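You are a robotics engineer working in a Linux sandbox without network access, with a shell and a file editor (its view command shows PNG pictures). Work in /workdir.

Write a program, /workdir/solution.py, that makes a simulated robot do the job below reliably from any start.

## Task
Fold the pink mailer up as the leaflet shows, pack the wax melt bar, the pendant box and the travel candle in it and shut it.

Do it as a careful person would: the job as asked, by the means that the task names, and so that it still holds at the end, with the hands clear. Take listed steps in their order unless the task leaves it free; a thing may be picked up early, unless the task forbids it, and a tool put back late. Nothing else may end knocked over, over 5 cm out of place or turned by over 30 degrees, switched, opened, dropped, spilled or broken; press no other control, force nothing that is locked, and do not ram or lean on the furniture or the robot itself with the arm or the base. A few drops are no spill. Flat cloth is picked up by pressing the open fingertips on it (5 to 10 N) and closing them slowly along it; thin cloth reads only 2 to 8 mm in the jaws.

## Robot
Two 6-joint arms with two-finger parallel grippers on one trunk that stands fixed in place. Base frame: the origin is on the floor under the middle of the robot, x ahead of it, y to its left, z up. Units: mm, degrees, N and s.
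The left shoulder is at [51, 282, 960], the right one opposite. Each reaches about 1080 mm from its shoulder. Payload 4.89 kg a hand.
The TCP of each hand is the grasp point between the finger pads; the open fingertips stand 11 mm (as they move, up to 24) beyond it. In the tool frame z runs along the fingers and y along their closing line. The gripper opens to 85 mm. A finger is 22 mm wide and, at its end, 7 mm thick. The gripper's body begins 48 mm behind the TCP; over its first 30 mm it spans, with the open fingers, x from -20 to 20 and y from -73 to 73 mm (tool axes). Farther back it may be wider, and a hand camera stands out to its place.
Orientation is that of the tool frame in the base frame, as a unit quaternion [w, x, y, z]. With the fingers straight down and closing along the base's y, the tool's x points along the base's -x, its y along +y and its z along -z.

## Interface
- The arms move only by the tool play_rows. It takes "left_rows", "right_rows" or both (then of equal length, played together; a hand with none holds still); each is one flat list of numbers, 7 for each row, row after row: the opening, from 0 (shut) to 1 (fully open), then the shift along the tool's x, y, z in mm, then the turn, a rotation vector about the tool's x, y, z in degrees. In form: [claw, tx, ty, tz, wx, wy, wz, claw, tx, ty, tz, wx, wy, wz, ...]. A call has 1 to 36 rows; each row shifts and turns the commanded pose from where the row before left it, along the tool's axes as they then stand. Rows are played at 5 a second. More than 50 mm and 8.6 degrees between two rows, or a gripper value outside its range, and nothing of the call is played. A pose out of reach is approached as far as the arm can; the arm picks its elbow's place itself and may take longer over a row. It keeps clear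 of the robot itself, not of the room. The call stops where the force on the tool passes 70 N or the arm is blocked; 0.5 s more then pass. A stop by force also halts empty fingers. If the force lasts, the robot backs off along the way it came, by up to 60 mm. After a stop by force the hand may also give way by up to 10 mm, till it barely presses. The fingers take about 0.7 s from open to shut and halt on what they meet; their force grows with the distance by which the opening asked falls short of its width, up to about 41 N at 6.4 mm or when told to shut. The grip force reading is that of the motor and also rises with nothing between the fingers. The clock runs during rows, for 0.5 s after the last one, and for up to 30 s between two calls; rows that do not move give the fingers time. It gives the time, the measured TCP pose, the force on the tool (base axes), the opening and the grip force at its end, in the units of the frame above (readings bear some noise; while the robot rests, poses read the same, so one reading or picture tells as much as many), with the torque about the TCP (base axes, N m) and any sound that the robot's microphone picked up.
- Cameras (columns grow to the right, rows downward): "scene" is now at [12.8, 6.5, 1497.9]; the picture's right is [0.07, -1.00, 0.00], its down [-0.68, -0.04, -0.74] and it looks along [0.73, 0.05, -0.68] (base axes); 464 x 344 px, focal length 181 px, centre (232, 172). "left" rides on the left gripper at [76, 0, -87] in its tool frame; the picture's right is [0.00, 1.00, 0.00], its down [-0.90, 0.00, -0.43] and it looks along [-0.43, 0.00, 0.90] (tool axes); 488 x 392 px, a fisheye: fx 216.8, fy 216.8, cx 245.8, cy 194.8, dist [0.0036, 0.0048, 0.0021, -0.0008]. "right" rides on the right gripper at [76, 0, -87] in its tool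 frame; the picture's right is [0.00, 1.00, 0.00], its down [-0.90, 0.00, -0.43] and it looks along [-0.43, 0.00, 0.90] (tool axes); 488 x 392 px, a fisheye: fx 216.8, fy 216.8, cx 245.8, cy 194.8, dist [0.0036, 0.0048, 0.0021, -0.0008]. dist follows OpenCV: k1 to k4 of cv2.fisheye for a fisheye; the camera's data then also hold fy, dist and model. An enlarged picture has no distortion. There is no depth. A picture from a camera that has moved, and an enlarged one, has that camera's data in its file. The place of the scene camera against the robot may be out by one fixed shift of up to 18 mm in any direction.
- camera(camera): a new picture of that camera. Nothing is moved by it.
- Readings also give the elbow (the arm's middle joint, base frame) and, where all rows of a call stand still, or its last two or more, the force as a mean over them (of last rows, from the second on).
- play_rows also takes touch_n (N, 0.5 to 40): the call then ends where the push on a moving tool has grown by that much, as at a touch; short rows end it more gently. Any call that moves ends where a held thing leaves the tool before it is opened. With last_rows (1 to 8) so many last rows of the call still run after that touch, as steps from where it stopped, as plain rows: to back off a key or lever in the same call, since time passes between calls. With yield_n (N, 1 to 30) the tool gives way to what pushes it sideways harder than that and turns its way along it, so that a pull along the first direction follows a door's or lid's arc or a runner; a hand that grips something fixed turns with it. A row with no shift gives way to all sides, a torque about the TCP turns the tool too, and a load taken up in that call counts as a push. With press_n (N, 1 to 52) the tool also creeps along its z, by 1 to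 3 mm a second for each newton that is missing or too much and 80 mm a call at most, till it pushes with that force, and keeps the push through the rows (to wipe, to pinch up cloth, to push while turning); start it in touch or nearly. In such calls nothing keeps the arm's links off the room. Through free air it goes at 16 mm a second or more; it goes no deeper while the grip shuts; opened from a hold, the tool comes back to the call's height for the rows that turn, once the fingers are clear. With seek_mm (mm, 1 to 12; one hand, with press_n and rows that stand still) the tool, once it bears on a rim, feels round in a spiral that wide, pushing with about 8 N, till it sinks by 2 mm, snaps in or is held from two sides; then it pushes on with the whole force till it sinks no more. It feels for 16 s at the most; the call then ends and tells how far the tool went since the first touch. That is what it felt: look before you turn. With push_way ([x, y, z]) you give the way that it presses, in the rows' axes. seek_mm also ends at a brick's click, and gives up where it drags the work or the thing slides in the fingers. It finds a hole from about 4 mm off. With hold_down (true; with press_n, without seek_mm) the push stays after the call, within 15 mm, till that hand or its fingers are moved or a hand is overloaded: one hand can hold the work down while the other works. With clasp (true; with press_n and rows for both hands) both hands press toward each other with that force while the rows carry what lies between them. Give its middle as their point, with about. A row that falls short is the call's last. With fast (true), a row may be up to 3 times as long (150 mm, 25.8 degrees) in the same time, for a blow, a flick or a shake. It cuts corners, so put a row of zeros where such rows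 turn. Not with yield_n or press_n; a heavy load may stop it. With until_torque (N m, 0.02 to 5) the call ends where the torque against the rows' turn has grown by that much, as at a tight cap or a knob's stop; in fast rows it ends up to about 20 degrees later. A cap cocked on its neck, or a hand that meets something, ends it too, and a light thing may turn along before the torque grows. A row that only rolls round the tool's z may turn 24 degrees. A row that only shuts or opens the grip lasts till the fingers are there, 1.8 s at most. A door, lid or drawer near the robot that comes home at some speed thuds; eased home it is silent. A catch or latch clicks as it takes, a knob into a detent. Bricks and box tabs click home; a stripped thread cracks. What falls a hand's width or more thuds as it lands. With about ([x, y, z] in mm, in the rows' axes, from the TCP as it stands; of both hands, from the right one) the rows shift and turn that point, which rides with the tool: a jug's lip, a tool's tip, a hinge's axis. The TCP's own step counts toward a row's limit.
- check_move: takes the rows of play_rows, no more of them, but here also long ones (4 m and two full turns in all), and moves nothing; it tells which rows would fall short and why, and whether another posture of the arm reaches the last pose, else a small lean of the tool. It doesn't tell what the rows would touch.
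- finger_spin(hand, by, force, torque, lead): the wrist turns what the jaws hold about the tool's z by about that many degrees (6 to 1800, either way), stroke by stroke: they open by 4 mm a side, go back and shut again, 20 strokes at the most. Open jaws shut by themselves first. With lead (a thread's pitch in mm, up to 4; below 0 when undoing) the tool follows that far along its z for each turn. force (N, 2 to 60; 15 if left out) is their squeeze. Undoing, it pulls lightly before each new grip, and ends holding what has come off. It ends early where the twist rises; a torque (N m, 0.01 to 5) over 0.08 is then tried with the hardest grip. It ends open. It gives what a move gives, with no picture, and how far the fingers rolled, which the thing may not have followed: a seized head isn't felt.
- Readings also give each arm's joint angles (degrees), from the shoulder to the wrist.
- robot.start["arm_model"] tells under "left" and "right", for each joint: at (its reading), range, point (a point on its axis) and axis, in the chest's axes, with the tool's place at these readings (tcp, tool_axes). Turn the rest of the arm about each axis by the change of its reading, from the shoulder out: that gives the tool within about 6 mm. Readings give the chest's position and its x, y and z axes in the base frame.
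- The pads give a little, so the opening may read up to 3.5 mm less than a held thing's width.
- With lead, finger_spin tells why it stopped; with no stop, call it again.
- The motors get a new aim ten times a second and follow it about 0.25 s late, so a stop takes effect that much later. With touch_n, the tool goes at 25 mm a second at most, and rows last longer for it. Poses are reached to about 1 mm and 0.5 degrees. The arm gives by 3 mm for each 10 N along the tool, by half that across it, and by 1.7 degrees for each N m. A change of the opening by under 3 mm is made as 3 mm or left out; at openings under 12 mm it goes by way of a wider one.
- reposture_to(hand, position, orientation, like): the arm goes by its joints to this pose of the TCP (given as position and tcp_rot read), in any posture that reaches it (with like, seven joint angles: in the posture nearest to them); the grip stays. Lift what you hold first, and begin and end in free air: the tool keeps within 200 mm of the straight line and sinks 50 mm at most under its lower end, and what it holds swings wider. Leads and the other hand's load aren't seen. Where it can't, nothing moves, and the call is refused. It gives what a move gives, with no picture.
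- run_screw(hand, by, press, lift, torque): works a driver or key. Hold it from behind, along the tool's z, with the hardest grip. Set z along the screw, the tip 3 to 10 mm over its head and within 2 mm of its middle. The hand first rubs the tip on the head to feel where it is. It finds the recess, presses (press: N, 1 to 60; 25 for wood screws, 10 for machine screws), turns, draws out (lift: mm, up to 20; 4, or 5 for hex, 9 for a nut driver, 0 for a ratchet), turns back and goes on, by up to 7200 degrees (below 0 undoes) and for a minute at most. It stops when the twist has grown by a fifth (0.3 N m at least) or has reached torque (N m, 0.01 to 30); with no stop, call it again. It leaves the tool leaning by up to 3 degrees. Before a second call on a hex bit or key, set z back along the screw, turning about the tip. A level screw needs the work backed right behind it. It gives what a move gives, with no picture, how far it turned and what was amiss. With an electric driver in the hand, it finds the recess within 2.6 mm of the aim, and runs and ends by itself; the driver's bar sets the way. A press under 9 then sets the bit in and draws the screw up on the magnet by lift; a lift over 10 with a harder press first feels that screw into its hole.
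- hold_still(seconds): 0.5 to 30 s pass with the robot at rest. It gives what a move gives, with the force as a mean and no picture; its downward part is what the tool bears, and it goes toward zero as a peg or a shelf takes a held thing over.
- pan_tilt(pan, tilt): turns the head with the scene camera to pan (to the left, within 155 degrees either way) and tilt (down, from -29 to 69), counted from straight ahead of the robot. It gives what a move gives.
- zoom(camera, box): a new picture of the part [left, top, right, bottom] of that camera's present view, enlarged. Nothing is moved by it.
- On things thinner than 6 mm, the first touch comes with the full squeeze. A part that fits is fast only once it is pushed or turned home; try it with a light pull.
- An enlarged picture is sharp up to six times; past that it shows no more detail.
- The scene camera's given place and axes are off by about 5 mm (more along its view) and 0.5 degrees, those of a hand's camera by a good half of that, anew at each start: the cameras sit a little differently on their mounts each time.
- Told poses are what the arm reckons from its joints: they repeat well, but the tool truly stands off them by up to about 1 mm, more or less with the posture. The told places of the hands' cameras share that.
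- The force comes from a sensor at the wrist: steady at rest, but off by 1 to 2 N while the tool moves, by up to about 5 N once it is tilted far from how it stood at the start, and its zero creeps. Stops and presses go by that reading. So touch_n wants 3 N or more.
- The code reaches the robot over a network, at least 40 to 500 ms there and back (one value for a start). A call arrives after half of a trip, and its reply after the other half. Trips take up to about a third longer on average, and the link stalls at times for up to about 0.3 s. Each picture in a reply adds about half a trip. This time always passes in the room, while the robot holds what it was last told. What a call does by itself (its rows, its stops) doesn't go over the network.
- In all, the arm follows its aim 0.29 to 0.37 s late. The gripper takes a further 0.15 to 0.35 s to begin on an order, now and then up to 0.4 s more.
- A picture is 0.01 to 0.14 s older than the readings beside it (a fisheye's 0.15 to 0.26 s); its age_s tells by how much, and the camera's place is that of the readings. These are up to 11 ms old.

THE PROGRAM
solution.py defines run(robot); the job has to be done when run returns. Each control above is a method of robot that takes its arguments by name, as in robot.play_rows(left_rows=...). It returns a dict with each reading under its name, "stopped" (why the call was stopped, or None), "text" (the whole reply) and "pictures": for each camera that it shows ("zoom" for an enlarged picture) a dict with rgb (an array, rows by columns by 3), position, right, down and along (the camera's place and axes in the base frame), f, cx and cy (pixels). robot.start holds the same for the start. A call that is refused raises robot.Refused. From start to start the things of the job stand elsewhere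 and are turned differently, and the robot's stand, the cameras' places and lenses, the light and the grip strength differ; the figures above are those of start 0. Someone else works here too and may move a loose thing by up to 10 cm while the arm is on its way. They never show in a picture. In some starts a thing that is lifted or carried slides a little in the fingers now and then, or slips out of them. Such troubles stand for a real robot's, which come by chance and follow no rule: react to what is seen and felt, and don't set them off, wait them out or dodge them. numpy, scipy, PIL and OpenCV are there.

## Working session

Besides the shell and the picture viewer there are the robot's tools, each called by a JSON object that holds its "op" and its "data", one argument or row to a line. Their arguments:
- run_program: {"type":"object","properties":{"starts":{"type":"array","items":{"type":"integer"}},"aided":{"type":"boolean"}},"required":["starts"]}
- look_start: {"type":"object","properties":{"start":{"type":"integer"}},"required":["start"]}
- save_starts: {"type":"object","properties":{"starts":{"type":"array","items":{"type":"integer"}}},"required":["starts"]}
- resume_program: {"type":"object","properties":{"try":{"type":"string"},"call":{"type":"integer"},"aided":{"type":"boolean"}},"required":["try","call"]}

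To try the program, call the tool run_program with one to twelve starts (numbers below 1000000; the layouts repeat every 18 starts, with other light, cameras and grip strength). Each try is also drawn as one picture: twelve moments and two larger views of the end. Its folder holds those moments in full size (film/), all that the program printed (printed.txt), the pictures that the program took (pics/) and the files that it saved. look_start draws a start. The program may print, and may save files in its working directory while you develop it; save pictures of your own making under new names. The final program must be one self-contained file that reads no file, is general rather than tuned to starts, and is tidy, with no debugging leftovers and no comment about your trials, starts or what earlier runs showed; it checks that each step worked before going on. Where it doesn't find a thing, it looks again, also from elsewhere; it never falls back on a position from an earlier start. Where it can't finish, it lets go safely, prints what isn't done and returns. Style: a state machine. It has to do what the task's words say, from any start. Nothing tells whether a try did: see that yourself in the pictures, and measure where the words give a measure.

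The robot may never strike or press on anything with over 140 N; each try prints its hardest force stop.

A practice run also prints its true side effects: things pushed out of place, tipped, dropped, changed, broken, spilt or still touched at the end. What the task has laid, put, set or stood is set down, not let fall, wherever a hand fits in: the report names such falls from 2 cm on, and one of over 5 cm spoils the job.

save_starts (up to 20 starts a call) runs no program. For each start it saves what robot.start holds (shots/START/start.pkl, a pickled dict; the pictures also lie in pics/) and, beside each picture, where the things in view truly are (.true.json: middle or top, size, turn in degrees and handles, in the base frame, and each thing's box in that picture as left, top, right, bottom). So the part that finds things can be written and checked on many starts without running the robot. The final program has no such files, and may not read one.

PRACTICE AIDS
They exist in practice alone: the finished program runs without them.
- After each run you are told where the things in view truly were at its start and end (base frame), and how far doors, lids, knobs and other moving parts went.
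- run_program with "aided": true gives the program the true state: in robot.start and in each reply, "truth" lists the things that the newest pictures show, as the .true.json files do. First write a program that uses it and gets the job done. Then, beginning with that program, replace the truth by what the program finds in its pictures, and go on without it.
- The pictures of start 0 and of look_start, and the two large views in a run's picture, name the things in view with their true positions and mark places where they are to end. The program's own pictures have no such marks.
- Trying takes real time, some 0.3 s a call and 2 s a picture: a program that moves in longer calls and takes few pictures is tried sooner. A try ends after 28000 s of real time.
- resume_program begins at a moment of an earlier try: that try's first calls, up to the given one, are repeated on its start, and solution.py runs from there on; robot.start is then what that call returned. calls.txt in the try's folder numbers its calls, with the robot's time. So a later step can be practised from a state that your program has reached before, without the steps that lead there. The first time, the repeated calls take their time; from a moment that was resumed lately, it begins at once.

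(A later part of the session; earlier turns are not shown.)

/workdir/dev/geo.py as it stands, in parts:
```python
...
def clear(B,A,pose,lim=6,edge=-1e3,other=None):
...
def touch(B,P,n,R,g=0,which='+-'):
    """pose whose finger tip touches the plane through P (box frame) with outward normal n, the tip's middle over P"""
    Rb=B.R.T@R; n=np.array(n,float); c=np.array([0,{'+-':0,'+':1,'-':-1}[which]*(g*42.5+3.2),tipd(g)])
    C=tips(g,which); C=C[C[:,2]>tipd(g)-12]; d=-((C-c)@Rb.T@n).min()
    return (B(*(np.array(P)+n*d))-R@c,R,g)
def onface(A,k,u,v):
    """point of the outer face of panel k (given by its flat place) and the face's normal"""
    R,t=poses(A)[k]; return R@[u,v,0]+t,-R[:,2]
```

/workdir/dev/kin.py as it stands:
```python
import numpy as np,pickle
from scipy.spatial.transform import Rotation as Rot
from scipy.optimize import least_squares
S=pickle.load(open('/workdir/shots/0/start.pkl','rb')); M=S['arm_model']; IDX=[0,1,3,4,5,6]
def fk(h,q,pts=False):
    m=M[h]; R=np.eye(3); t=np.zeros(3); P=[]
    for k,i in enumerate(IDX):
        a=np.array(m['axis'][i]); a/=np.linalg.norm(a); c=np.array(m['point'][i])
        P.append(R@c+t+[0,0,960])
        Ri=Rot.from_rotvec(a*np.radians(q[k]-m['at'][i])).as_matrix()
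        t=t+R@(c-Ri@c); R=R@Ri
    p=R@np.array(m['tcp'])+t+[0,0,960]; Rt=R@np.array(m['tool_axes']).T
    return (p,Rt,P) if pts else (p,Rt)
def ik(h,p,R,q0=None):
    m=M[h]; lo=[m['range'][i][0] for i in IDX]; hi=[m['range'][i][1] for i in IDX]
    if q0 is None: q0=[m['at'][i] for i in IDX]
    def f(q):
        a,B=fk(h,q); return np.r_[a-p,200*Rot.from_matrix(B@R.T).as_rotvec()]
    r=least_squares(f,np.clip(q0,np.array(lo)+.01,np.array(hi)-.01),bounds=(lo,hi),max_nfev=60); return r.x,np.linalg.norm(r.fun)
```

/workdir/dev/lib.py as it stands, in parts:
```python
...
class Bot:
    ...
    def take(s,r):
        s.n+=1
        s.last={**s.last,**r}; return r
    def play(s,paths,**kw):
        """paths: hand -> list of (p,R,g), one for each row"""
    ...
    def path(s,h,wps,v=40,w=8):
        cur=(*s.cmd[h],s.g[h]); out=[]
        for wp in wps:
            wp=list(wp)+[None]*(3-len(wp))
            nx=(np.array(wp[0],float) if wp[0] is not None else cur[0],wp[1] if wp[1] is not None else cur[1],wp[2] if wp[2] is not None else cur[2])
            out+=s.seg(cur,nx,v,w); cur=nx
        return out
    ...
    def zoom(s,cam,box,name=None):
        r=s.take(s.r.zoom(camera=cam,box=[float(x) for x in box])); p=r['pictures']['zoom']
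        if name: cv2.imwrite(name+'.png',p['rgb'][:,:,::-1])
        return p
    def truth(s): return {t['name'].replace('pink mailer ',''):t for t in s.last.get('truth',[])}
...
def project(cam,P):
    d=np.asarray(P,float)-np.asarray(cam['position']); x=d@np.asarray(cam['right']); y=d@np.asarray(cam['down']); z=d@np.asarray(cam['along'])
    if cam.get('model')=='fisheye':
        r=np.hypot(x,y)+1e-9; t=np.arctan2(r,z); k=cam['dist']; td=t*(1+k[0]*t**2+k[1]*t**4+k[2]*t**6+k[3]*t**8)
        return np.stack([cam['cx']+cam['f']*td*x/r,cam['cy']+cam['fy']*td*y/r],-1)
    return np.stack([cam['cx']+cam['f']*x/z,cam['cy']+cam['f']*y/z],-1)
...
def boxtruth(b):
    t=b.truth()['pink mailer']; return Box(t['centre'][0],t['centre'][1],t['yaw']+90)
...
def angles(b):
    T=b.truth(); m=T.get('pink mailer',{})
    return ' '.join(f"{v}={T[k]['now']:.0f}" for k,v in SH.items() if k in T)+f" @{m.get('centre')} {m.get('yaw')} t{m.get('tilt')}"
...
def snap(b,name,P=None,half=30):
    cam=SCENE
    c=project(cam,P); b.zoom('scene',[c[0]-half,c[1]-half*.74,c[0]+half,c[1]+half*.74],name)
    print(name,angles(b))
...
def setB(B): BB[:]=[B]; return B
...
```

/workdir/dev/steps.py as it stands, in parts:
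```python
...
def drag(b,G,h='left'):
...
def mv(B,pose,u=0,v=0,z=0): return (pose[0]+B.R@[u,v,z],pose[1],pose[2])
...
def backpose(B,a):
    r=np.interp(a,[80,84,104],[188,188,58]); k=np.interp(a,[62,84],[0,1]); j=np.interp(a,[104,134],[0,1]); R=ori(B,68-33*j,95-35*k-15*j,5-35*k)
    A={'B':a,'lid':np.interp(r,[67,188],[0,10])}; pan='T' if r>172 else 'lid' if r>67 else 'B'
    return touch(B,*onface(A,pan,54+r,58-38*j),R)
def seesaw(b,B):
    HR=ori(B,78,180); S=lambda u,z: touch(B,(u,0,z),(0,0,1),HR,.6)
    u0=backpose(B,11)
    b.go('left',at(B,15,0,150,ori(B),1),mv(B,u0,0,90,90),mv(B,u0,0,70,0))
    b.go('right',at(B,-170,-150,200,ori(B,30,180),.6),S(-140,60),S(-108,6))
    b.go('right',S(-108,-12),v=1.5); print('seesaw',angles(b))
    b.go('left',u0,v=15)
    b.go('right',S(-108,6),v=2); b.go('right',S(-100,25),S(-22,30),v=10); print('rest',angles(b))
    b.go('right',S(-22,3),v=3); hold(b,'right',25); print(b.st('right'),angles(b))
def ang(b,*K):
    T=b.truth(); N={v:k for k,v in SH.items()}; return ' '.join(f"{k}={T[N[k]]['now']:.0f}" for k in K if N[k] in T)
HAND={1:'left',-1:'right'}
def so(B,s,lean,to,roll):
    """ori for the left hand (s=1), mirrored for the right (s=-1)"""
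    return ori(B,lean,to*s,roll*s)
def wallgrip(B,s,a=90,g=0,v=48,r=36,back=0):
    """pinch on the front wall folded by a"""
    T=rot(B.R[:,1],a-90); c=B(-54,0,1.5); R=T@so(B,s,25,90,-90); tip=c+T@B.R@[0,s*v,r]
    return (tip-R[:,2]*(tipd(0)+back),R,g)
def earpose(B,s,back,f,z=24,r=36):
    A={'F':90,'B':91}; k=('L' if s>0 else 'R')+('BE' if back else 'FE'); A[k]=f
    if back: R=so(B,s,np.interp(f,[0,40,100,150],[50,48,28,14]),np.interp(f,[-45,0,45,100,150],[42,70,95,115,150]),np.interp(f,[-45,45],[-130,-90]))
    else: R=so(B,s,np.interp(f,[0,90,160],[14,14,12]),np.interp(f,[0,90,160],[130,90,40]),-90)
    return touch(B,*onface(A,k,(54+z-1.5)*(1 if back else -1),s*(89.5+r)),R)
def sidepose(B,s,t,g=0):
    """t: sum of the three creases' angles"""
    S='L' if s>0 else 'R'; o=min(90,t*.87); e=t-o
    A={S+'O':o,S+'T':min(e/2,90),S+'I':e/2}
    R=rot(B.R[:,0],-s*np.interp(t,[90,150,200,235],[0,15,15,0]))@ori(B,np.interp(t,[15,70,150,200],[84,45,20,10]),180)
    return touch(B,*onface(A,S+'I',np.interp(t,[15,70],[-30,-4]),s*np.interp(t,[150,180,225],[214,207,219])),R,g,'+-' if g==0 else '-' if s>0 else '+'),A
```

View /workdir/view/a.png

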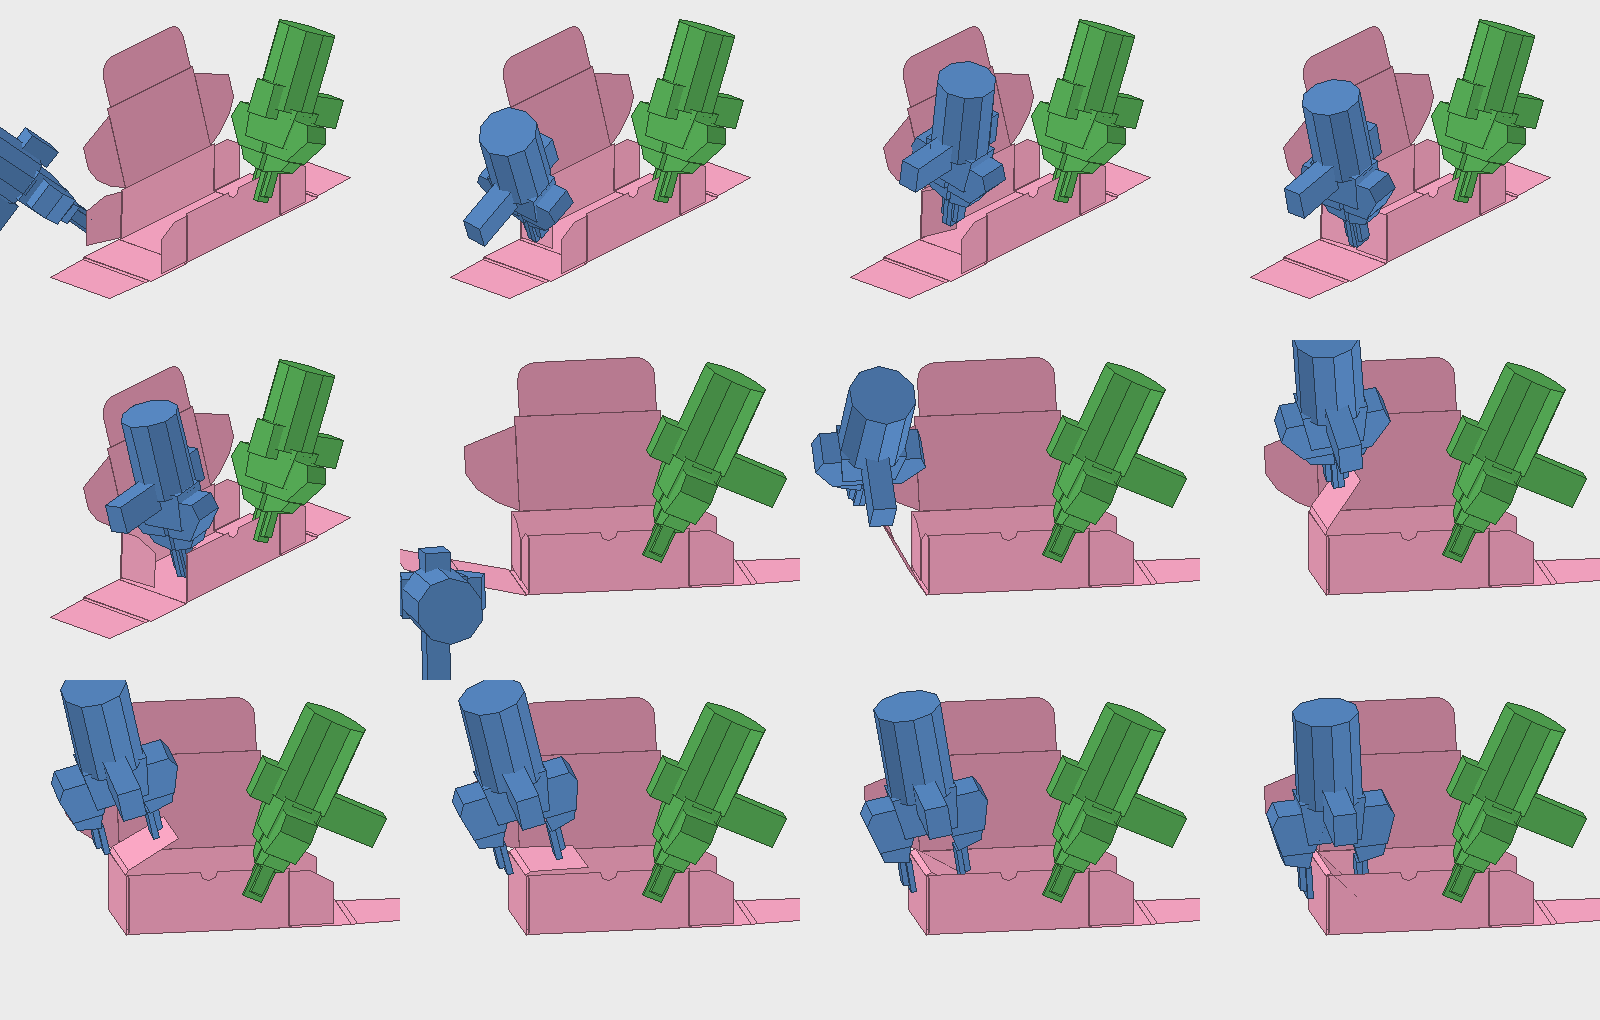

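```bash
cd /workdir && python3 - <<'E'
s=open('dev/steps.py').read()
a=s.index("    if back: R=so("); e=s.index("    return touch(B,*onface(A,k,(54+z")
s=s[:a]+'''    if back: R=so(B,s,np.interp(f,[10,50,100,150],[57,50,24,18]),np.interp(f,[-45,0,45,100,150],[42,70,95,125,165]),np.interp(f,[-45,30],[-45,0]))
    else: R=so(B,s,np.interp(f,[0,90,160],[14,10,8]),np.interp(f,[0,90,160],[140,90,70]),0)
'''+s[e:]
s=s.replace("z=24,r=36","z=26,r=36").replace("[84,45,20,10]","[66,42,20,10]").replace("HR=ori(B,78,180)","HR=ori(B,42,180)")
s+='''
def lookat(b,B,u,v,z,name=None,half=22):
    c=project(SCENE,B(u,v,z)); b.zoom('scene',[c[0]-half,c[1]-half*.74,c[0]+half,c[1]+half*.74],name)
def backwall(b,B):
    b.play({'left':[backpose(B,a) for a in np.linspace(11,158,72)]})
    b.take(b.r.hold_still(seconds=7)); print('held',b.F('left'),ang(b,'B','LBE','RBE','lid','T'))
    b.play({'left':[backpose(B,a) for a in np.arange(158,103,-3)]})
    b.go('left',mv(B,(*b.cmd['left'],0),40,0,0),v=5); print('back wall',angles(b))
    b.go('left',mv(B,(*b.cmd['left'],0),10,130,30),at(B,0,220,200,ori(B,15,90),0))
def frontwall(b,B):
    h='right'; b.go(h,mv(B,(*b.cmd[h],.6),-5,0,15),v=5); B=setB(boxtruth(b))
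    b.go(h,mv(B,(*b.cmd[h],.5),-150,-20,30),wallgrip(B,-1,0,.4,back=70)); b.go(h,wallgrip(B,-1,0,.4),v=12)
    b.go(h,wallgrip(B,-1,0,0)); print('pinched',b.last['right_finger_gap'],b.F(h),angles(b))
    for a0,a1 in((0,45),(45,90)):
        b.play({h:[wallgrip(B,-1,a) for a in np.arange(a0,a1+1,3)]}); print(a1,b.F(h),angles(b))
    G=Box(*B(-45,0,0)[:2],B.yaw); b.go(h,wallgrip(G,-1),v=5); print('pulled',G.o,b.F(h),angles(b))
    return setB(G)
def ear(b,B,s,back,top=162):
    h=HAND[s]; f0=-50 if back else -20; P=lambda f:earpose(B,s,back,f); k=('L' if s>0 else 'R')+('BE' if back else 'FE')
    p0=P(f0); ax=p0[1][:,2]
    if back: b.go(h,mv(B,p0,-20,110,90) if s>0 else mv(B,p0,-20,-110,90),(p0[0]-ax*55,p0[1],0))
    else: b.go(h,mv(B,p0,0,0,90))
    b.go(h,p0,v=15); lookat(b,B,0,s*100,40)
    for a0,a1 in((f0,30),(30,90),(90,top)):
        b.play({h:[P(f) for f in np.linspace(a0,a1,int((a1-a0)/5)+1)]}); print(k,a1,b.F(h),ang(b,k,'B','F','lid'))
    b.take(b.r.hold_still(seconds=7))
    b.play({h:[P(f) for f in np.linspace(top,104,10)]}); b.go(h,mv(B,P(104),0,0,100),v=12); print(' rest',angles(b))
'''
open('dev/steps.py','w').write(s)
E
cat > solution.py <<'E'
import sys; sys.path.insert(0,'/workdir/dev')
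from steps import *
def run(robot):
    b=Bot(robot); B=setB(boxtruth(b))
    b.go('left',at(B,15,0,100,ori(B),1))
    B=drag(b,Box(664,200,0))
    seesaw(b,B); backwall(b,B); print('calls',b.n)
    B=frontwall(b,B); print('calls',b.n); snap(b,'s0',B(0,20,60),40)
    ear(b,B,1,1); print('calls',b.n); ear(b,B,1,0); b.pic('left','s1'); snap(b,'s2',B(0,20,60),40)
E
cat > /tmp/t.py <<'E'
import sys; sys.path.insert(0,'/workdir/dev')
from steps import *
import kin
B=Box(620,200,0)
H=wallgrip(B,-1); A0={'F':90,'B':91,'lid':-15}
for back in (1,0):
  for f in (-50,-20,0,30,60,90,120,140,165):
    if f<0 and not back: continue
    P=earpose(B,1,back,f); A={**A0,('LBE' if back else 'LFE'):f}
    if not back: A['LBE']=95
    q,e=kin.ik('left',*P[:2]); q2,e2=kin.ik('right',*earpose(B,-1,back,f)[:2]); print(back,f,round(e),round(e2),clear(B,A,P,lim=14,other=H))
for t in (-10,15): print(kin.ik('left',*sidepose(B,1,t)[0][:2]))
E
python3 /tmp/t.py
```

```text
1 -50 0 0 LBE:pad+=-0.3
1 -20 0 0 LBE:pad-=0.0
1 0 0 0 LBE:pad-=-0.0
1 30 0 0 LBE:pad-=-0.0
1 60 0 0 LBE:pad-=-0.0
1 90 0 0 LBE:back-=0.0
1 120 0 0 LBE:back-=-0.0
1 140 0 0 LBE:pad-=-0.0
1 165 0 0 B:pad+=10.0 LBE:pad-=-0.0
0 0 0 0 LFE:pad+=0.0
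0 30 0 0 LFE:pad-=0.0
0 60 0 0 LFE:back-=-0.0 F:kn1-=11.2
0 90 0 0 LFE:back-=-0.0 LBE:pad-=13.4
0 120 0 0 LFE:back-=-0.0 LBE:pad-=5.3
0 140 0 0 LFE:back-=0.0 LBE:pad+=10.2
0 165 0 0 F:kn1+=9.9 LFE:pad-=0.0
(array([-25.7,  74.9, 135.6, 273. ,  66.7, -11.5]), np.float64(4.1681360239642435))
(array([-26.7,  67.7, 140.4, 271.6,  65.7, -11.6]), np.float64(2.508041119566276e-13))
```

{"op": "run_program", "data": {
  "starts": [0],
  "aided": true
}}

```text
start 0: the program ran to its end; ended at 160 s after 52 calls; force stops 0; side effects: order mailer front is still touched; picture: runs/020_start0/film.png
truly, at the start (base frame, mm): pink mailer middle [772.0, 156.0, 741.0], turned -88.0 degrees; wax melt bar middle [1012.0, -197.0, 752.0], turned -73.0 degrees; pink mailer inside top [776.0, 156.0, 743.0], turned -88.0 degrees; pendant box middle [929.0, -217.0, 752.0], turned -80.0 degrees; travel candle middle [847.0, -237.0, 752.0], turned -70.0 degrees; pink mailer left front ear middle [681.0, 266.0, 741.0], turned to -0.0 degrees (shut 90.0, open 0.0); pink mailer front wall middle [685.0, 153.0, 741.0], turned to 0.0 degrees (shut 90.0, open 0.0); pink mailer left outer wall middle [767.0, 284.0, 741.0], turned to -0.0 degrees (shut 90.0, open 0.0); pink mailer left wall top middle [765.0, 321.0, 741.0], turned to 0.0 degrees (shut 90.0, open 0.0); pink mailer left inner wall middle [764.0, 358.0, 741.0], turned to 0.0 degrees (shut 90.0, open 0.0); pink mailer right front ear middle [691.0, 39.0, 741.0], turned to -0.0 degrees (shut 90.0, open 0.0); pink mailer left back ear middle [854.0, 274.0, 741.0], turned to 0.0 degrees (shut 90.0, open 0.0); pink mailer back wall middle [860.0, 160.0, 741.0], turned to -0.0 degrees (shut 90.0, open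 0.0); pink mailer right outer wall middle [778.0, 29.0, 741.0], turned to -0.0 degrees (shut 90.0, open 0.0); pink mailer right wall top middle [779.0, -8.0, 741.0], turned to 0.0 degrees (shut 90.0, open 0.0)
truly, at the end (base frame, mm): pink mailer middle [612.0, 199.0, 742.0], turned -90.0 degrees; wax melt bar middle [1012.0, -197.0, 752.0], turned -73.0 degrees; pink mailer inside top [616.0, 199.0, 743.0], turned -90.0 degrees; pendant box middle [929.0, -217.0, 752.0], turned -80.0 degrees; travel candle middle [847.0, -237.0, 752.0], turned -70.0 degrees; pink mailer right front ear middle [558.0, 85.0, 773.0], turned to 0.0 degrees (shut 90.0, open 0.0); pink mailer front wall middle [558.0, 199.0, 774.0], turned to 91.6 degrees (shut 90.0, open 0.0); pink mailer right outer wall middle [612.0, 72.0, 742.0], turned to 0.2 degrees (shut 90.0, open 0.0); pink mailer left lid wing middle [708.0, 307.0, 855.0], turned to 0.0 degrees (shut 90.0, open 0.0); pink mailer left front ear middle [582.0, 287.0, 773.0], turned to 95.2 degrees (shut 90.0, open 0.0); pink mailer left back ear middle [651.0, 289.0, 781.0], turned to 89.9 degrees (shut 90.0, open 0.0); pink mailer right wall top middle [612.0, 34.0, 742.0], turned to -0.0 degrees (shut 90.0, open 0.0); pink mailer back wall middle [675.0, 199.0, 776.0], turned to 73.8 degrees (shut 90.0, open 0.0); pink mailer right back ear middle [683.0, 87.0, 772.0], turned to -20.3 degrees (shut 90.0, open 0.0); pink mailer lid middle [708.0, 199.0, 855.0], turned to -13.7 degrees (shut 90.0, open 0.0); pink mailer left outer wall middle [612.0, 327.0, 742.0], turned to 0.0 degrees (shut 90.0, open 0.0)
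truly, parts that move: pink mailer left front ear turns from 90 (shut) to 0 (open) degrees: -0 at the start, -0 to 160.7 on the way, 95.2 at the end; pink mailer front wall turns from 90 (shut) to 0 (open) degrees: 0 at the start, -3 to 92.7 on the way, 91.6 at the end; pink mailer left outer wall turns from 90 (shut) to 0 (open) degrees: -0 at the start, -0 to -0 on the way, 0 at the end; pink mailer left wall top turns from 90 (shut) to 0 (open) degrees: 0 at the start, 0 to 0.3 on the way, 0.3 at the end; pink mailer left inner wall turns from 90 (shut) to 0 (open) degrees: 0 at the start, 0 to 0.2 on the way, 0.2 at the end; pink mailer right front ear turns from 90 (shut) to 0 (open) degrees: -0 at the start, -0 to -0 on the way, 0 at the end; pink mailer left back ear turns from 90 (shut) to 0 (open) degrees: 0 at the start, -39.5 to 153 on the way, 89.9 at the end; pink mailer back wall turns from 90 (shut) to 0 (open) degrees: -0 at the start, -0.3 to 149.9 on the way, 73.8 at the end
dragged [664. 198. 740.] 0.0
seesaw LFE=0 RFE=0 LBE=0 F=-3 LO=-0 RO=0 LT=0 RT=-0 lid=0 LW=0 T=0 @[662.0, 198.0, 755.0] -90.0 t13
rest LFE=0 RFE=0 LBE=0 RBE=0 F=-2 B=-0 LO=-0 RO=0 lid=0 LW=0 T=0 @[662.0, 197.0, 754.0] -90.0 t12
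r tip[-20.9   0.2  11.5] F[ 1.3 -6.2 23. ] LFE=0 RFE=0 LBE=0 RBE=0 F=-0 B=13 LO=0 RO=0 lid=9 LW=0 T=0 @[663.0, 197.0, 741.0] -90.0 t0
held [ 8.  -1.4 10.7] B=150 LBE=-40 RBE=-40 lid=-31 T=1
back wall LFE=0 RFE=0 LBE=-20 RBE=-20 F=-0 B=86 LO=0 RO=0 LT=0 lid=-14 LW=0 @[662.0, 197.0, 741.0] -90.0 t0
calls 23
  stopped: stopped in row 4 (right hand): the held thing left the tool; the commanded pose is now the measured one
pinched 3.3 [ 4.3 -5.4  4.7] LFE=0 RFE=0 RBE=-20 F=-0 B=84 LO=0 RO=0 RT=0 LI=-0 RI=-0 LW=0 @[658.0, 197.0, 742.0] -90.0 t0
45 [ 0.4 -1.9  4.1] LFE=0 RFE=0 RBE=-20 F=44 B=83 RO=0 RT=-0 RI=-0 lid=-14 LW=0 RW=0 @[657.0, 199.0, 741.0] -90.0 t0
90 [0.3 0.9 4.3] LFE=0 RFE=0 RBE=-20 F=90 B=83 RO=0 RT=-0 RI=-0 lid=-14 LW=0 RW=0 @[656.0, 199.0, 742.0] -90.0 t0
pulled [613. 197. 740.] [ 1.4 -0.8  2.8] LFE=0 RFE=0 RBE=-20 F=91 B=81 RO=0 RT=0 RI=-0 lid=-14 LW=0 RW=0 @[612.0, 198.0, 742.0] -90.0 t1
calls 31
s0 LFE=0 RFE=0 RBE=-20 F=91 B=81 RO=0 RT=0 RI=-0 lid=-14 LW=0 RW=0 @[612.0, 198.0, 742.0] -90.0 t1
LBE 30 [ 1.3 -1.5 -1.4] LBE=27 B=89 F=93
LBE 90 [0.9 0.5 0.2] LBE=92 B=92 F=92
LBE 162 [-0.3  1.3  0.6] LBE=153 B=77 F=91 lid=-14
 rest LFE=0 RFE=0 LBE=90 RBE=-20 F=91 B=74 LO=0 RO=0 RT=-0 lid=-14 LW=0 @[612.0, 199.0, 742.0] -90.0 t1
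calls 41
LFE 30 [-2.3 -0.2  0.1] LFE=25 B=74 F=91
LFE 90 [-0.3  1.3 -0.4] LFE=93 B=74 F=91
LFE 162 [1.  0.1 0.6] LFE=161 B=74 F=92
 rest LFE=95 RFE=0 LBE=90 RBE=-20 F=92 B=74 LO=0 RO=0 RT=-0 lid=-14 LW=0 @[612.0, 199.0, 742.0] -90.0 t1
s2 LFE=95 RFE=0 LBE=90 RBE=-20 F=92 B=74 LO=0 RO=0 RT=-0 lid=-14 LW=0 @[612.0, 199.0, 742.0] -90.0 t1
```

```bash
cd /workdir && cat runs/013_start0/printed.txt | cut -c1-170 | tail -14
cat > solution.py <<'E'
import sys; sys.path.insert(0,'/workdir/dev')
from steps import *
def run(robot):
    b=Bot(robot); B=setB(Box(664,198,-1)); lookat(b,B,54,0,70)
    def wait(n,T=10):
        for k in range(n): b.take(robot.hold_still(seconds=T)); print('  ',b.last['clock'],b.truth()['back wall']['now'],end='')
        print()
    wait(2)
    R=ori(B,42,180); h='right'
    def P(a):
        p,n=onface({'B':a},'B',54+55,0); return touch(B,p-3*n,-n,R,.6)
    b.go(h,P(105),v=10)
    for a,T in((84,0),(84,8),(72,0),(72,8),(50,0),(50,8)):
        b.go(h,P(a),P(a),v=3); print('push',a,T,b.truth()['back wall']['now'],b.F(h))
        if T: wait(1,T)
        b.go(h,P(105),v=5); print('  free',b.truth()['back wall']['now']); wait(2,6)
E
```

```text
LFE=0 RFE=0 LBE=0 RBE=0 F=0 B=-0 LO=0 RO=0 lid=0 LW=0 T=0 @[629.0, 155.0, 750.0] -90.0 t19
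r tip[20.4 -0.1 11.2] F[ 3.7 -5.5 21.1] LFE=0 RFE=0 LBE=0 RBE=0 F=0 B=18 LO=0 RO=0 lid=11 LW=0 T=1 @[629.0, 155.0, 741.0] -91.0 t0
45 l tip[205.6  56.9 128.1] F[ 0.1 -1.4 -2.2] LFE=0 RFE=0 LBE=0 RBE=0 F=0 B=38 LO=0 RO=0 lid=11 LW=0 T=2 @[629.0, 155.0, 741.0] -91.0 t0
   back LFE=0 RFE=0 LBE=0 RBE=0 F=0 B=27 LO=0 RO=0 lid=6 LW=0 T=2 @[629.0, 155.0, 741.0] -91.0 t0
70 l tip[135.   56.4 181.4] F[ 0.3 -2.2 -2.1] LFE=0 RFE=0 LBE=0 RBE=0 F=0 B=63 LO=0 RO=0 lid=10 LW=0 T=2 @[629.0, 155.0, 741.0] -91.0 t0
   back LFE=0 RFE=0 LBE=0 RBE=0 F=0 B=38 LO=0 RO=0 lid=4 LW=0 T=2 @[629.0, 155.0, 741.0] -91.0 t0
90 l tip[ 66.3  56.1 197.4] F[ 0.7 -1.7 -1. ] LFE=0 RFE=0 LBE=0 RBE=0 F=0 B=84 LO=0 RO=0 lid=9 LW=0 T=2 @[629.0, 155.0, 741.0] -91.0 t0
   back LFE=0 RFE=0 LBE=0 RBE=0 F=0 B=57 LO=0 RO=0 lid=4 LW=0 T=2 @[629.0, 155.0, 741.0] -91.0 t0
s1 LFE=0 RFE=0 LBE=0 RBE=0 F=0 B=57 LO=0 RO=0 lid=4 LW=0 T=2 @[629.0, 155.0, 741.0] -91.0 t0
100 l tip[ 30.1  56.3 197. ] F[ 0.1 -2.5 -0.9] RFE=0 LBE=0 RBE=0 F=0 B=95 LO=0 RO=0 lid=7 LW=0 RW=0 T=2 @[629.0, 155.0, 741.0] -91.0 t0
   back LFE=0 RFE=0 LBE=0 RBE=0 F=0 B=67 LO=0 RO=0 lid=4 LW=0 T=2 @[629.0, 155.0, 741.0] -91.0 t0
110 l tip[ -4.7  56.5 190. ] F[ 0.2 -1.5 -0.8] RFE=0 LBE=0 RBE=0 F=0 B=106 LO=0 RO=0 lid=6 LW=0 RW=0 T=2 @[629.0, 155.0, 741.0] -91.0 t0
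   back LFE=0 RFE=0 LBE=0 RBE=0 F=0 B=77 LO=0 RO=0 lid=4 LW=0 T=2 @[629.0, 155.0, 741.0] -91.0 t0
LFE=0 RFE=0 LBE=0 RBE=0 F=0 B=77 LO=0 RO=0 lid=4 LW=0 T=2 @[629.0, 155.0, 741.0] -91.0 t0
```

{"op": "resume_program", "data": {
  "try": "019_start18",
  "call": 28,
  "aided": true
}}

```text
start 18: the program ran to its end; ended at 256 s after 31 calls; force stops 0; side effects: none; picture: runs/021_start18/film.png
truly, at the start (base frame, mm): pink mailer middle [772.0, 156.0, 741.0], turned -88.0 degrees; wax melt bar middle [1012.0, -197.0, 752.0], turned -73.0 degrees; pink mailer inside top [776.0, 156.0, 743.0], turned -88.0 degrees; pendant box middle [929.0, -217.0, 752.0], turned -80.0 degrees; travel candle middle [847.0, -237.0, 752.0], turned -70.0 degrees; pink mailer front wall middle [685.0, 152.0, 741.0], turned to 0.0 degrees (shut 90.0, open 0.0); pink mailer left front ear middle [681.0, 266.0, 741.0], turned to -0.0 degrees (shut 90.0, open 0.0); pink mailer right front ear middle [691.0, 39.0, 741.0], turned to -0.0 degrees (shut 90.0, open 0.0); order tray middle [929.0, -217.0, 745.0], turned -76.0 degrees; pink mailer left outer wall middle [767.0, 284.0, 741.0], turned to -0.0 degrees (shut 90.0, open 0.0); pink mailer left wall top middle [765.0, 321.0, 741.0], turned to 0.0 degrees (shut 90.0, open 0.0); yellow rainbow t-shirt middle [994.0, -449.0, 773.0], its own corners (two of the hem, then the upper outer ends) [[928.0, -452.0, 741.0], [984.0, -454.0, 741.0], [1022.0, -548.0, 741.0], [936.0, -371.0, 746.0]], the middle of its top edge [1077.0, -455.0, 742.0], 20% lying open; pink mailer right inner wall middle [781.0, -45.0, 741.0], turned to 0.0 degrees (shut 90.0, open 0.0); pink mailer left inner wall middle [764.0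, 358.0, 741.0], turned to 0.0 degrees (shut 90.0, open 0.0); pink mailer right outer wall middle [778.0, 29.0, 741.0], turned to -0.0 degrees (shut 90.0, open 0.0); pink mailer right wall top middle [779.0, -9.0, 741.0], turned to 0.0 degrees (shut 90.0, open 0.0)
truly, at the end (base frame, mm): pink mailer middle [728.0, 173.0, 741.0], turned -56.0 degrees; wax melt bar middle [1012.0, -197.0, 752.0], turned -73.0 degrees; pink mailer inside top [731.0, 175.0, 743.0], turned -56.0 degrees; pendant box middle [929.0, -217.0, 752.0], turned -80.0 degrees; travel candle middle [847.0, -237.0, 752.0], turned -70.0 degrees; pink mailer left back ear middle [724.0, 303.0, 773.0], turned to -33.6 degrees (shut 90.0, open 0.0); pink mailer left lid wing middle [720.0, 297.0, 861.0], turned to 0.0 degrees (shut 90.0, open 0.0); pink mailer back wall middle [775.0, 205.0, 776.0], turned to 85.5 degrees (shut 90.0, open 0.0); pink mailer lid middle [780.0, 209.0, 862.0], turned to 0.0 degrees (shut 90.0, open 0.0); pink mailer front wall middle [655.0, 124.0, 742.0], turned to 0.1 degrees (shut 90.0, open 0.0); pink mailer left outer wall middle [656.0, 278.0, 742.0], turned to 0.0 degrees (shut 90.0, open 0.0); pink mailer left front ear middle [592.0, 218.0, 742.0], turned to 0.0 degrees (shut 90.0, open 0.0); pink mailer left wall top middle [635.0, 309.0, 742.0], turned to 0.0 degrees (shut 90.0, open 0.0); pink mailer tuck flap middle [785.0, 212.0, 944.0], turned to 0.7 degrees (shut 90.0, open 0.0); pink mailer left inner wall middle [614.0, 340.0, 742.0], turned to -0.0 degrees (shut 90.0, open 0.0); pink mailer right back ear middle [847.0, 121.0, 773.0], turned to -33.6 degrees (shut 90.0, open 0.0)
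truly, parts that move: pink mailer front wall turns from 90 (shut) to 0 (open) degrees: 0 at the start, -3.2 to 0.2 on the way, 0.1 at the end; pink mailer left front ear turns from 90 (shut) to 0 (open) degrees: -0 at the start, -0 to -0 on the way, 0 at the end; pink mailer right front ear turns from 90 (shut) to 0 (open) degrees: -0 at the start, -0 to -0 on the way, 0 at the end; pink mailer left outer wall turns from 90 (shut) to 0 (open) degrees: -0 at the start, -0 to -0 on the way, 0 at the end; pink mailer left wall top turns from 90 (shut) to 0 (open) degrees: 0 at the start, 0 to 0 on the way, 0 at the end; pink mailer right inner wall turns from 90 (shut) to 0 (open) degrees: 0 at the start, 0 to 0 on the way, 0 at the end; pink mailer left inner wall turns from 90 (shut) to 0 (open) degrees: 0 at the start, 0 to 0 on the way, -0 at the end; pink mailer right outer wall turns from 90 (shut) to 0 (open) degrees: -0 at the start, -0 to -0 on the way, 0 at the end
   97.5 94.1   108.3 94.1
  SHORT right [  0.2  -0.2 -11.4] 1.4 clock: 110.8 left_position: [764.2, 273.1, 808.7] left_tcp_rot: [-0.15, 0.215, 0.812, -0.521] left_contact_force: [-1.9, 1.4, 2.4] left_torque: [0.24, -0.26, 0.33] left_finger_gap: 0.0 left_grip_force: 17.4 left_joint angles: [-12.4, 65.8, 0.0, 45.6,
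push 84 0 92.5 [-0.7  0.4  0.8]
  free 92.5
   122.5 92.5   129.2 92.5
push 84 8 92.5 [-1.2  0.4  0.9]
   140.7 92.5
  free 92.5
   149.3 92.5   156.0 92.5
push 72 0 84.6 [-1.1  0.4  1.4]
  free 84.6
   168.8 84.6   175.6 84.6
push 72 8 84.6 [-0.8  0.1  0.9]
   187.8 84.6
  free 84.6
   197.0 84.6   203.8 84.6
push 50 0 85.5 [-1.6  0.5  1.6]
  free 85.5
   218.9 85.5   225.6 85.5
push 50 8 85.5 [-1.1  0.3  1.4]
   239.4 85.5
  free 85.5
   249.5 85.5   256.2 85.5
```

```bash
cd /workdir
cat >> dev/steps.py <<'E'
def snd(r):
    return ' '.join(l for l in r['text'].split('\n') if 'sound' in l or 'heard' in l or 'click' in l)
def side(b,B,s):
    h=HAND[s]; S='L' if s>0 else 'R'; K=(S+'O',S+'T',S+'I',S+'FE',S+'BE','B','F',S+'W'); P=lambda t,g=0:sidepose(B,s,t,g)[0]
    p0=mv(B,P(0),0,0,-16)
    b.go(h,mv(B,p0,-40,0,170),mv(B,p0,-55,0,0)); b.go(h,p0,v=12); lookat(b,B,0,s*110,50,half=26)
    for a0,a1 in((0,40),(40,80),(80,110),(110,140)):
        b.play({h:[P(t) for t in np.arange(a0,a1+1,4)]}); print(a1,b.F(h),ang(b,*K))
    b.play({h:[P(140,g) for g in np.linspace(0,.6,13)]}); print('open',b.F(h),ang(b,*K))
    for a0,a1 in((140,180),(180,205),(205,225)):
        b.play({h:[P(t,.6) for t in np.arange(a0,a1+1,2.5)]}); print(a1,b.F(h),ang(b,*K))
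    b.pic(h,'r1'); lookat(b,B,0,s*90,50,'r2',half=26)
    R=ori(B,10,180)
    for w in (44,37,30,24,18,13,9):
        z=np.interp(w,[24,51],[17,30]); g=w/85
        r=b.play({h:[at(B,-4,s*(96-w/2 if w>10 else 89.9),z,R,b.g[h])]*1+[at(B,-4,s*(96-w/2 if w>10 else 89.9),z,R,g)]*2}); print(w,b.last[h+'_finger_gap'],b.last[h+'_grip_force'],b.F(h),ang(b,*K),snd(r))
    b.go(h,(None,None,.35)); print('let go',ang(b,*K)); b.go(h,mv(B,(*b.cmd[h],.35),-10,0,110),v=12); print(angles(b))
E
cat > solution.py <<'E'
import sys; sys.path.insert(0,'/workdir/dev')
from steps import *
def run(robot):
    b=Bot(robot); B=setB(Box(612,199,0)); b.g['right']=0
    R=ori(B,65,50,-40); P=lambda a: touch(B,*onface({'B':a},'B',54+50,66),R)
    b.go('left',at(B,0,230,170,ori(B,30,90),0),mv(B,P(62),20,110,40),P(62),v=25); lookat(b,B,30,80,50)
    b.play({'left':[P(a) for a in np.arange(62,95,3)]}); print(b.F('left'),ang(b,'B','F','LBE','lid'))
    b.play({'left':[P(a) for a in np.arange(95,61,-3)]}); print(ang(b,'B','F','LBE','lid'))
    b.go('left',mv(B,P(62),20,110,40),at(B,0,230,170,ori(B,30,90),0),v=25); print(b.n,ang(b,'B','F','LBE','lid'))
    side(b,B,1); b.pic('left','r3'); print(b.last['text'])
E
```

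```text
(no output)
```

{"op": "resume_program", "data": {
  "try": "020_start0",
  "call": 52,
  "aided": true
}}

```text
start 0: the program crashed; ended at 180 s after 9 calls; force stops 0; side effects: order mailer front is still touched; picture: runs/022_start0/film.png
truly, at the start (base frame, mm): pink mailer middle [772.0, 156.0, 741.0], turned -88.0 degrees; wax melt bar middle [1012.0, -197.0, 752.0], turned -73.0 degrees; pink mailer inside top [776.0, 156.0, 743.0], turned -88.0 degrees; pendant box middle [929.0, -217.0, 752.0], turned -80.0 degrees; travel candle middle [847.0, -237.0, 752.0], turned -70.0 degrees; pink mailer left front ear middle [681.0, 266.0, 741.0], turned to -0.0 degrees (shut 90.0, open 0.0); pink mailer front wall middle [685.0, 153.0, 741.0], turned to 0.0 degrees (shut 90.0, open 0.0); pink mailer left outer wall middle [767.0, 284.0, 741.0], turned to -0.0 degrees (shut 90.0, open 0.0); pink mailer left wall top middle [765.0, 321.0, 741.0], turned to 0.0 degrees (shut 90.0, open 0.0); pink mailer left inner wall middle [764.0, 358.0, 741.0], turned to 0.0 degrees (shut 90.0, open 0.0); pink mailer right front ear middle [691.0, 39.0, 741.0], turned to -0.0 degrees (shut 90.0, open 0.0); pink mailer left back ear middle [854.0, 274.0, 741.0], turned to 0.0 degrees (shut 90.0, open 0.0); pink mailer back wall middle [860.0, 160.0, 741.0], turned to -0.0 degrees (shut 90.0, open 0.0); pink mailer right outer wall middle [778.0, 29.0, 741.0], turned to -0.0 degrees (shut 90.0, open 0.0); pink mailer right wall top middle [779.0, -8.0, 741.0], turned to 0.0 degrees (shut 90.0, open 0.0)
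truly, at the end (base frame, mm): pink mailer middle [612.0, 199.0, 742.0], turned -90.0 degrees; wax melt bar middle [1012.0, -197.0, 752.0], turned -73.0 degrees; pink mailer inside top [616.0, 199.0, 743.0], turned -90.0 degrees; pendant box middle [929.0, -217.0, 752.0], turned -80.0 degrees; travel candle middle [847.0, -237.0, 752.0], turned -70.0 degrees; pink mailer right front ear middle [559.0, 85.0, 773.0], turned to 0.0 degrees (shut 90.0, open 0.0); pink mailer front wall middle [558.0, 199.0, 774.0], turned to 91.6 degrees (shut 90.0, open 0.0); pink mailer right outer wall middle [613.0, 72.0, 742.0], turned to 0.2 degrees (shut 90.0, open 0.0); pink mailer back wall middle [669.0, 199.0, 777.0], turned to 83.7 degrees (shut 90.0, open 0.0); pink mailer right wall top middle [613.0, 34.0, 742.0], turned to -0.0 degrees (shut 90.0, open 0.0); pink mailer right back ear middle [677.0, 87.0, 775.0], turned to -20.3 degrees (shut 90.0, open 0.0); pink mailer left front ear middle [582.0, 287.0, 773.0], turned to 95.1 degrees (shut 90.0, open 0.0); pink mailer right lid wing middle [689.0, 92.0, 860.0], turned to 0.0 degrees (shut 90.0, open 0.0); pink mailer lid middle [689.0, 199.0, 861.0], turned to -13.7 degrees (shut 90.0, open 0.0); pink mailer right inner wall middle [613.0, -2.0, 742.0], turned to -0.0 degrees (shut 90.0, open 0.0); pink mailer left inner wall middle [612.0, 401.0, 742.0], turned to 0.2 degrees (shut 90.0, open 0.0)
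truly, parts that move: pink mailer left front ear turns from 90 (shut) to 0 (open) degrees: -0 at the start, -0 to 160.7 on the way, 95.1 at the end; pink mailer front wall turns from 90 (shut) to 0 (open) degrees: 0 at the start, -3 to 92.7 on the way, 91.6 at the end; pink mailer left outer wall turns from 90 (shut) to 0 (open) degrees: -0 at the start, -0 to -0 on the way, 0 at the end; pink mailer left wall top turns from 90 (shut) to 0 (open) degrees: 0 at the start, 0 to 0.3 on the way, 0.3 at the end; pink mailer left inner wall turns from 90 (shut) to 0 (open) degrees: 0 at the start, 0 to 0.2 on the way, 0.2 at the end; pink mailer right front ear turns from 90 (shut) to 0 (open) degrees: -0 at the start, -0 to -0 on the way, 0 at the end; pink mailer left back ear turns from 90 (shut) to 0 (open) degrees: 0 at the start, -39.5 to 153 on the way, 89.8 at the end; pink mailer back wall turns from 90 (shut) to 0 (open) degrees: -0 at the start, -0.3 to 149.9 on the way, 83.7 at the end
[-0.4 -2.8 -1.4] B=88 F=92 LBE=90 lid=-14
B=86 F=92 LBE=90 lid=-14
5 B=85 F=92 lid=-14
  SHORT left [ 14.1  -0.5 156.4] 0.0 clock: 177.9 left_position: [518.7, 412.5, 880.3] left_tcp_rot: [0.545, 0.0, 0.839, 0.0] left_contact_force: [0.3, 1.5, 0.7] left_torque: [-0.16, 0.12, -0.14] left_finger_gap: 0.0 left_grip_force: 33.1 left_joint angles: [-32.5, 47.7, 0.0, 157.1, 267
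  SHORT left [-40.9  -0.4 154.1] 0.0 clock: 179.1 left_position: [518.7, 412.6, 878.0] left_tcp_rot: [0.545, 0.0, 0.839, 0.0] left_contact_force: [0.3, 1.3, 0.6] left_torque: [-0.15, 0.11, -0.12] left_finger_gap: 0.0 left_grip_force: 33.2 left_joint angles: [-32.5, 48.4, 0.0, 157.0, 267
Traceback (most recent call last):
  File "solution.py", line 10, in run
    side(b,B,1); b.pic('left','r3'); print(b.last['text'])
    ~~~~^^^^^^^
  File "/workdir/dev/steps.py", line 83, in side
    b.play({h:[P(t) for t in np.arange(a0,a1+1,4)]}); print(a1,b.F(h),ang(b,*K))
    ~~~~~~^^^^^^^^^^^^^^^^^^^^^^^^^^^^^^^^^^^^^^^^^^
  File "/workdir/dev/lib.py", line 41, in play
    r=s.take(s.r.play_rows(**args,**kw))
             ~~~~~~~~~~~~~^^^^^^^^^^^^^
Refused: row 1 steps farther than a row can; nothing moved
```

```bash
cd /workdir && python3 - <<'E'
s=open('dev/steps.py').read()
a=s.index("    R=rot(B.R[:,0],-s*np.interp(t,[90"); e=s.index("    return touch(B,*onface(A,S+'I'")
s=s[:a]+'''    R=rot(B.R[:,0],-s*np.interp(t,[15,70,150,200,235],[64,48,15,15,0]))@ori(B,np.interp(t,[70,200],[16,10]),180)
'''+s[e:]
s=s.replace("np.interp(t,[15,70],[-30,-4])","np.interp(t,[15,70],[-36,-4])")
s=s.replace("b.go(h,mv(B,p0,-40,0,170),mv(B,p0,-55,0,0))","b.go(h,mv(B,p0,-10,s*70,120),mv(B,p0,-10,s*50,0))")
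open('dev/steps.py','w').write(s)
E
cat > /tmp/t.py <<'E'
import sys; sys.path.insert(0,'/workdir/dev')
from steps import *
import kin
B=Box(600,200,0); ims=[]
H=wallgrip(B,-1); A0={'F':90,'B':91,'lid':-14}
for s in (1,-1):
  p0=mv(B,sidepose(B,s,0)[0],0,0,-16)
  for p in (mv(B,p0,-10,s*70,120),mv(B,p0,-10,s*50,0),p0): print(kin.ik(HAND[s],*p[:2]),clear(B,A0,p,lim=15,edge=-12))
for t in (0,15,40,70,100,125,150,180,210,225):
    P,A=sidepose(B,1,t,0 if t<140 else .6); A={**A0,**A,'LFE':90,'LBE':90}
    q,e=kin.ik('left',*P[:2]); q2,e2=kin.ik('right',*sidepose(B,-1,t,0 if t<140 else .6)[0][:2]); print(t,round(e),round(e2),q,clear(B,A,P,lim=12,other=H,edge=-12))
E
python3 /tmp/t.py
cat > solution.py <<'E'
import sys; sys.path.insert(0,'/workdir/dev')
from steps import *
def run(robot):
    b=Bot(robot); B=setB(Box(612,199,0)); b.g['right']=0
    side(b,B,1); b.pic('left','r3'); print(b.last['text'])
E
```

```text
(array([-50.1,  28.3, 116.1,  95.3,  40. , -64.1]), np.float64(4.090096435803836e-13)) 
(array([-48.6,  43.8, 118. , 113.9,  38.9, -62.5]), np.float64(3.164781665354171e-13)) 
(array([-43.5,  43.7, 121.5, 122. ,  35.3, -56.6]), np.float64(7.794643987710322e-13)) LI:kn1-=6.1
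(array([ -3.9,  40.5, 132.6, 200.2,  28.3,  22.6]), np.float64(2.1627028372242153e-13)) 
(array([ -1.1,  62.4, 124. , 218. ,  29.6,  27.6]), np.float64(3.711921678784249e-13)) 
(array([  5.5,  63.9, 118. , 222.1,  33.5,  37.8]), np.float64(4.948059859505305e-13)) RI:kn1+=6.1
0 0 0 [-43.5  41.2 121.9 120.   35.3 -56.6] LI:back-=-1.4
15 0 0 [-43.6  36.6 122.4 115.7  35.3 -56.7] LI:back-=-1.5
40 0 0 [-39.4  27.1 124.7 122.3  37.3 -45.6] LI:back-=-0.0
70 0 0 [-31.3  19.2 126.2 133.5  41.1 -29.6] LI:back-=0.0
100 0 0 [-19.8  14.2 127.  144.6  52.  -14. ] LI:pad-=-0.0
125 0 0 [-11.7  13.9 125.4 148.5  63.   -6.5] LI:pad-=0.0
150 0 0 [ -7.3  16.4 124.3 151.5  73.9  -4.2] LI:pad-=-0.0
180 0 0 [ -6.9  19.7 124.1 153.2  74.   -4.2] LFE:pad+=11.1 LO:pad+=6.5 LT:pad+=7.9 LI:pad-=-0.0
210 0 0 [ -4.1  22.8 123.3 155.5  78.8  -2.2] LFE:pad+=6.1 LBE:pad+=6.7 LO:pad+=2.1 LT:pad+=7.1 LI:pad-=-0.0
225 0 0 [ -1.1  24.4 122.5 156.9  85.6  -0.3] LFE:pad+=10.2 LBE:pad+=10.4 LO:pad+=6.2 LT:pad+=8.8 LI:pad-=0.0
```

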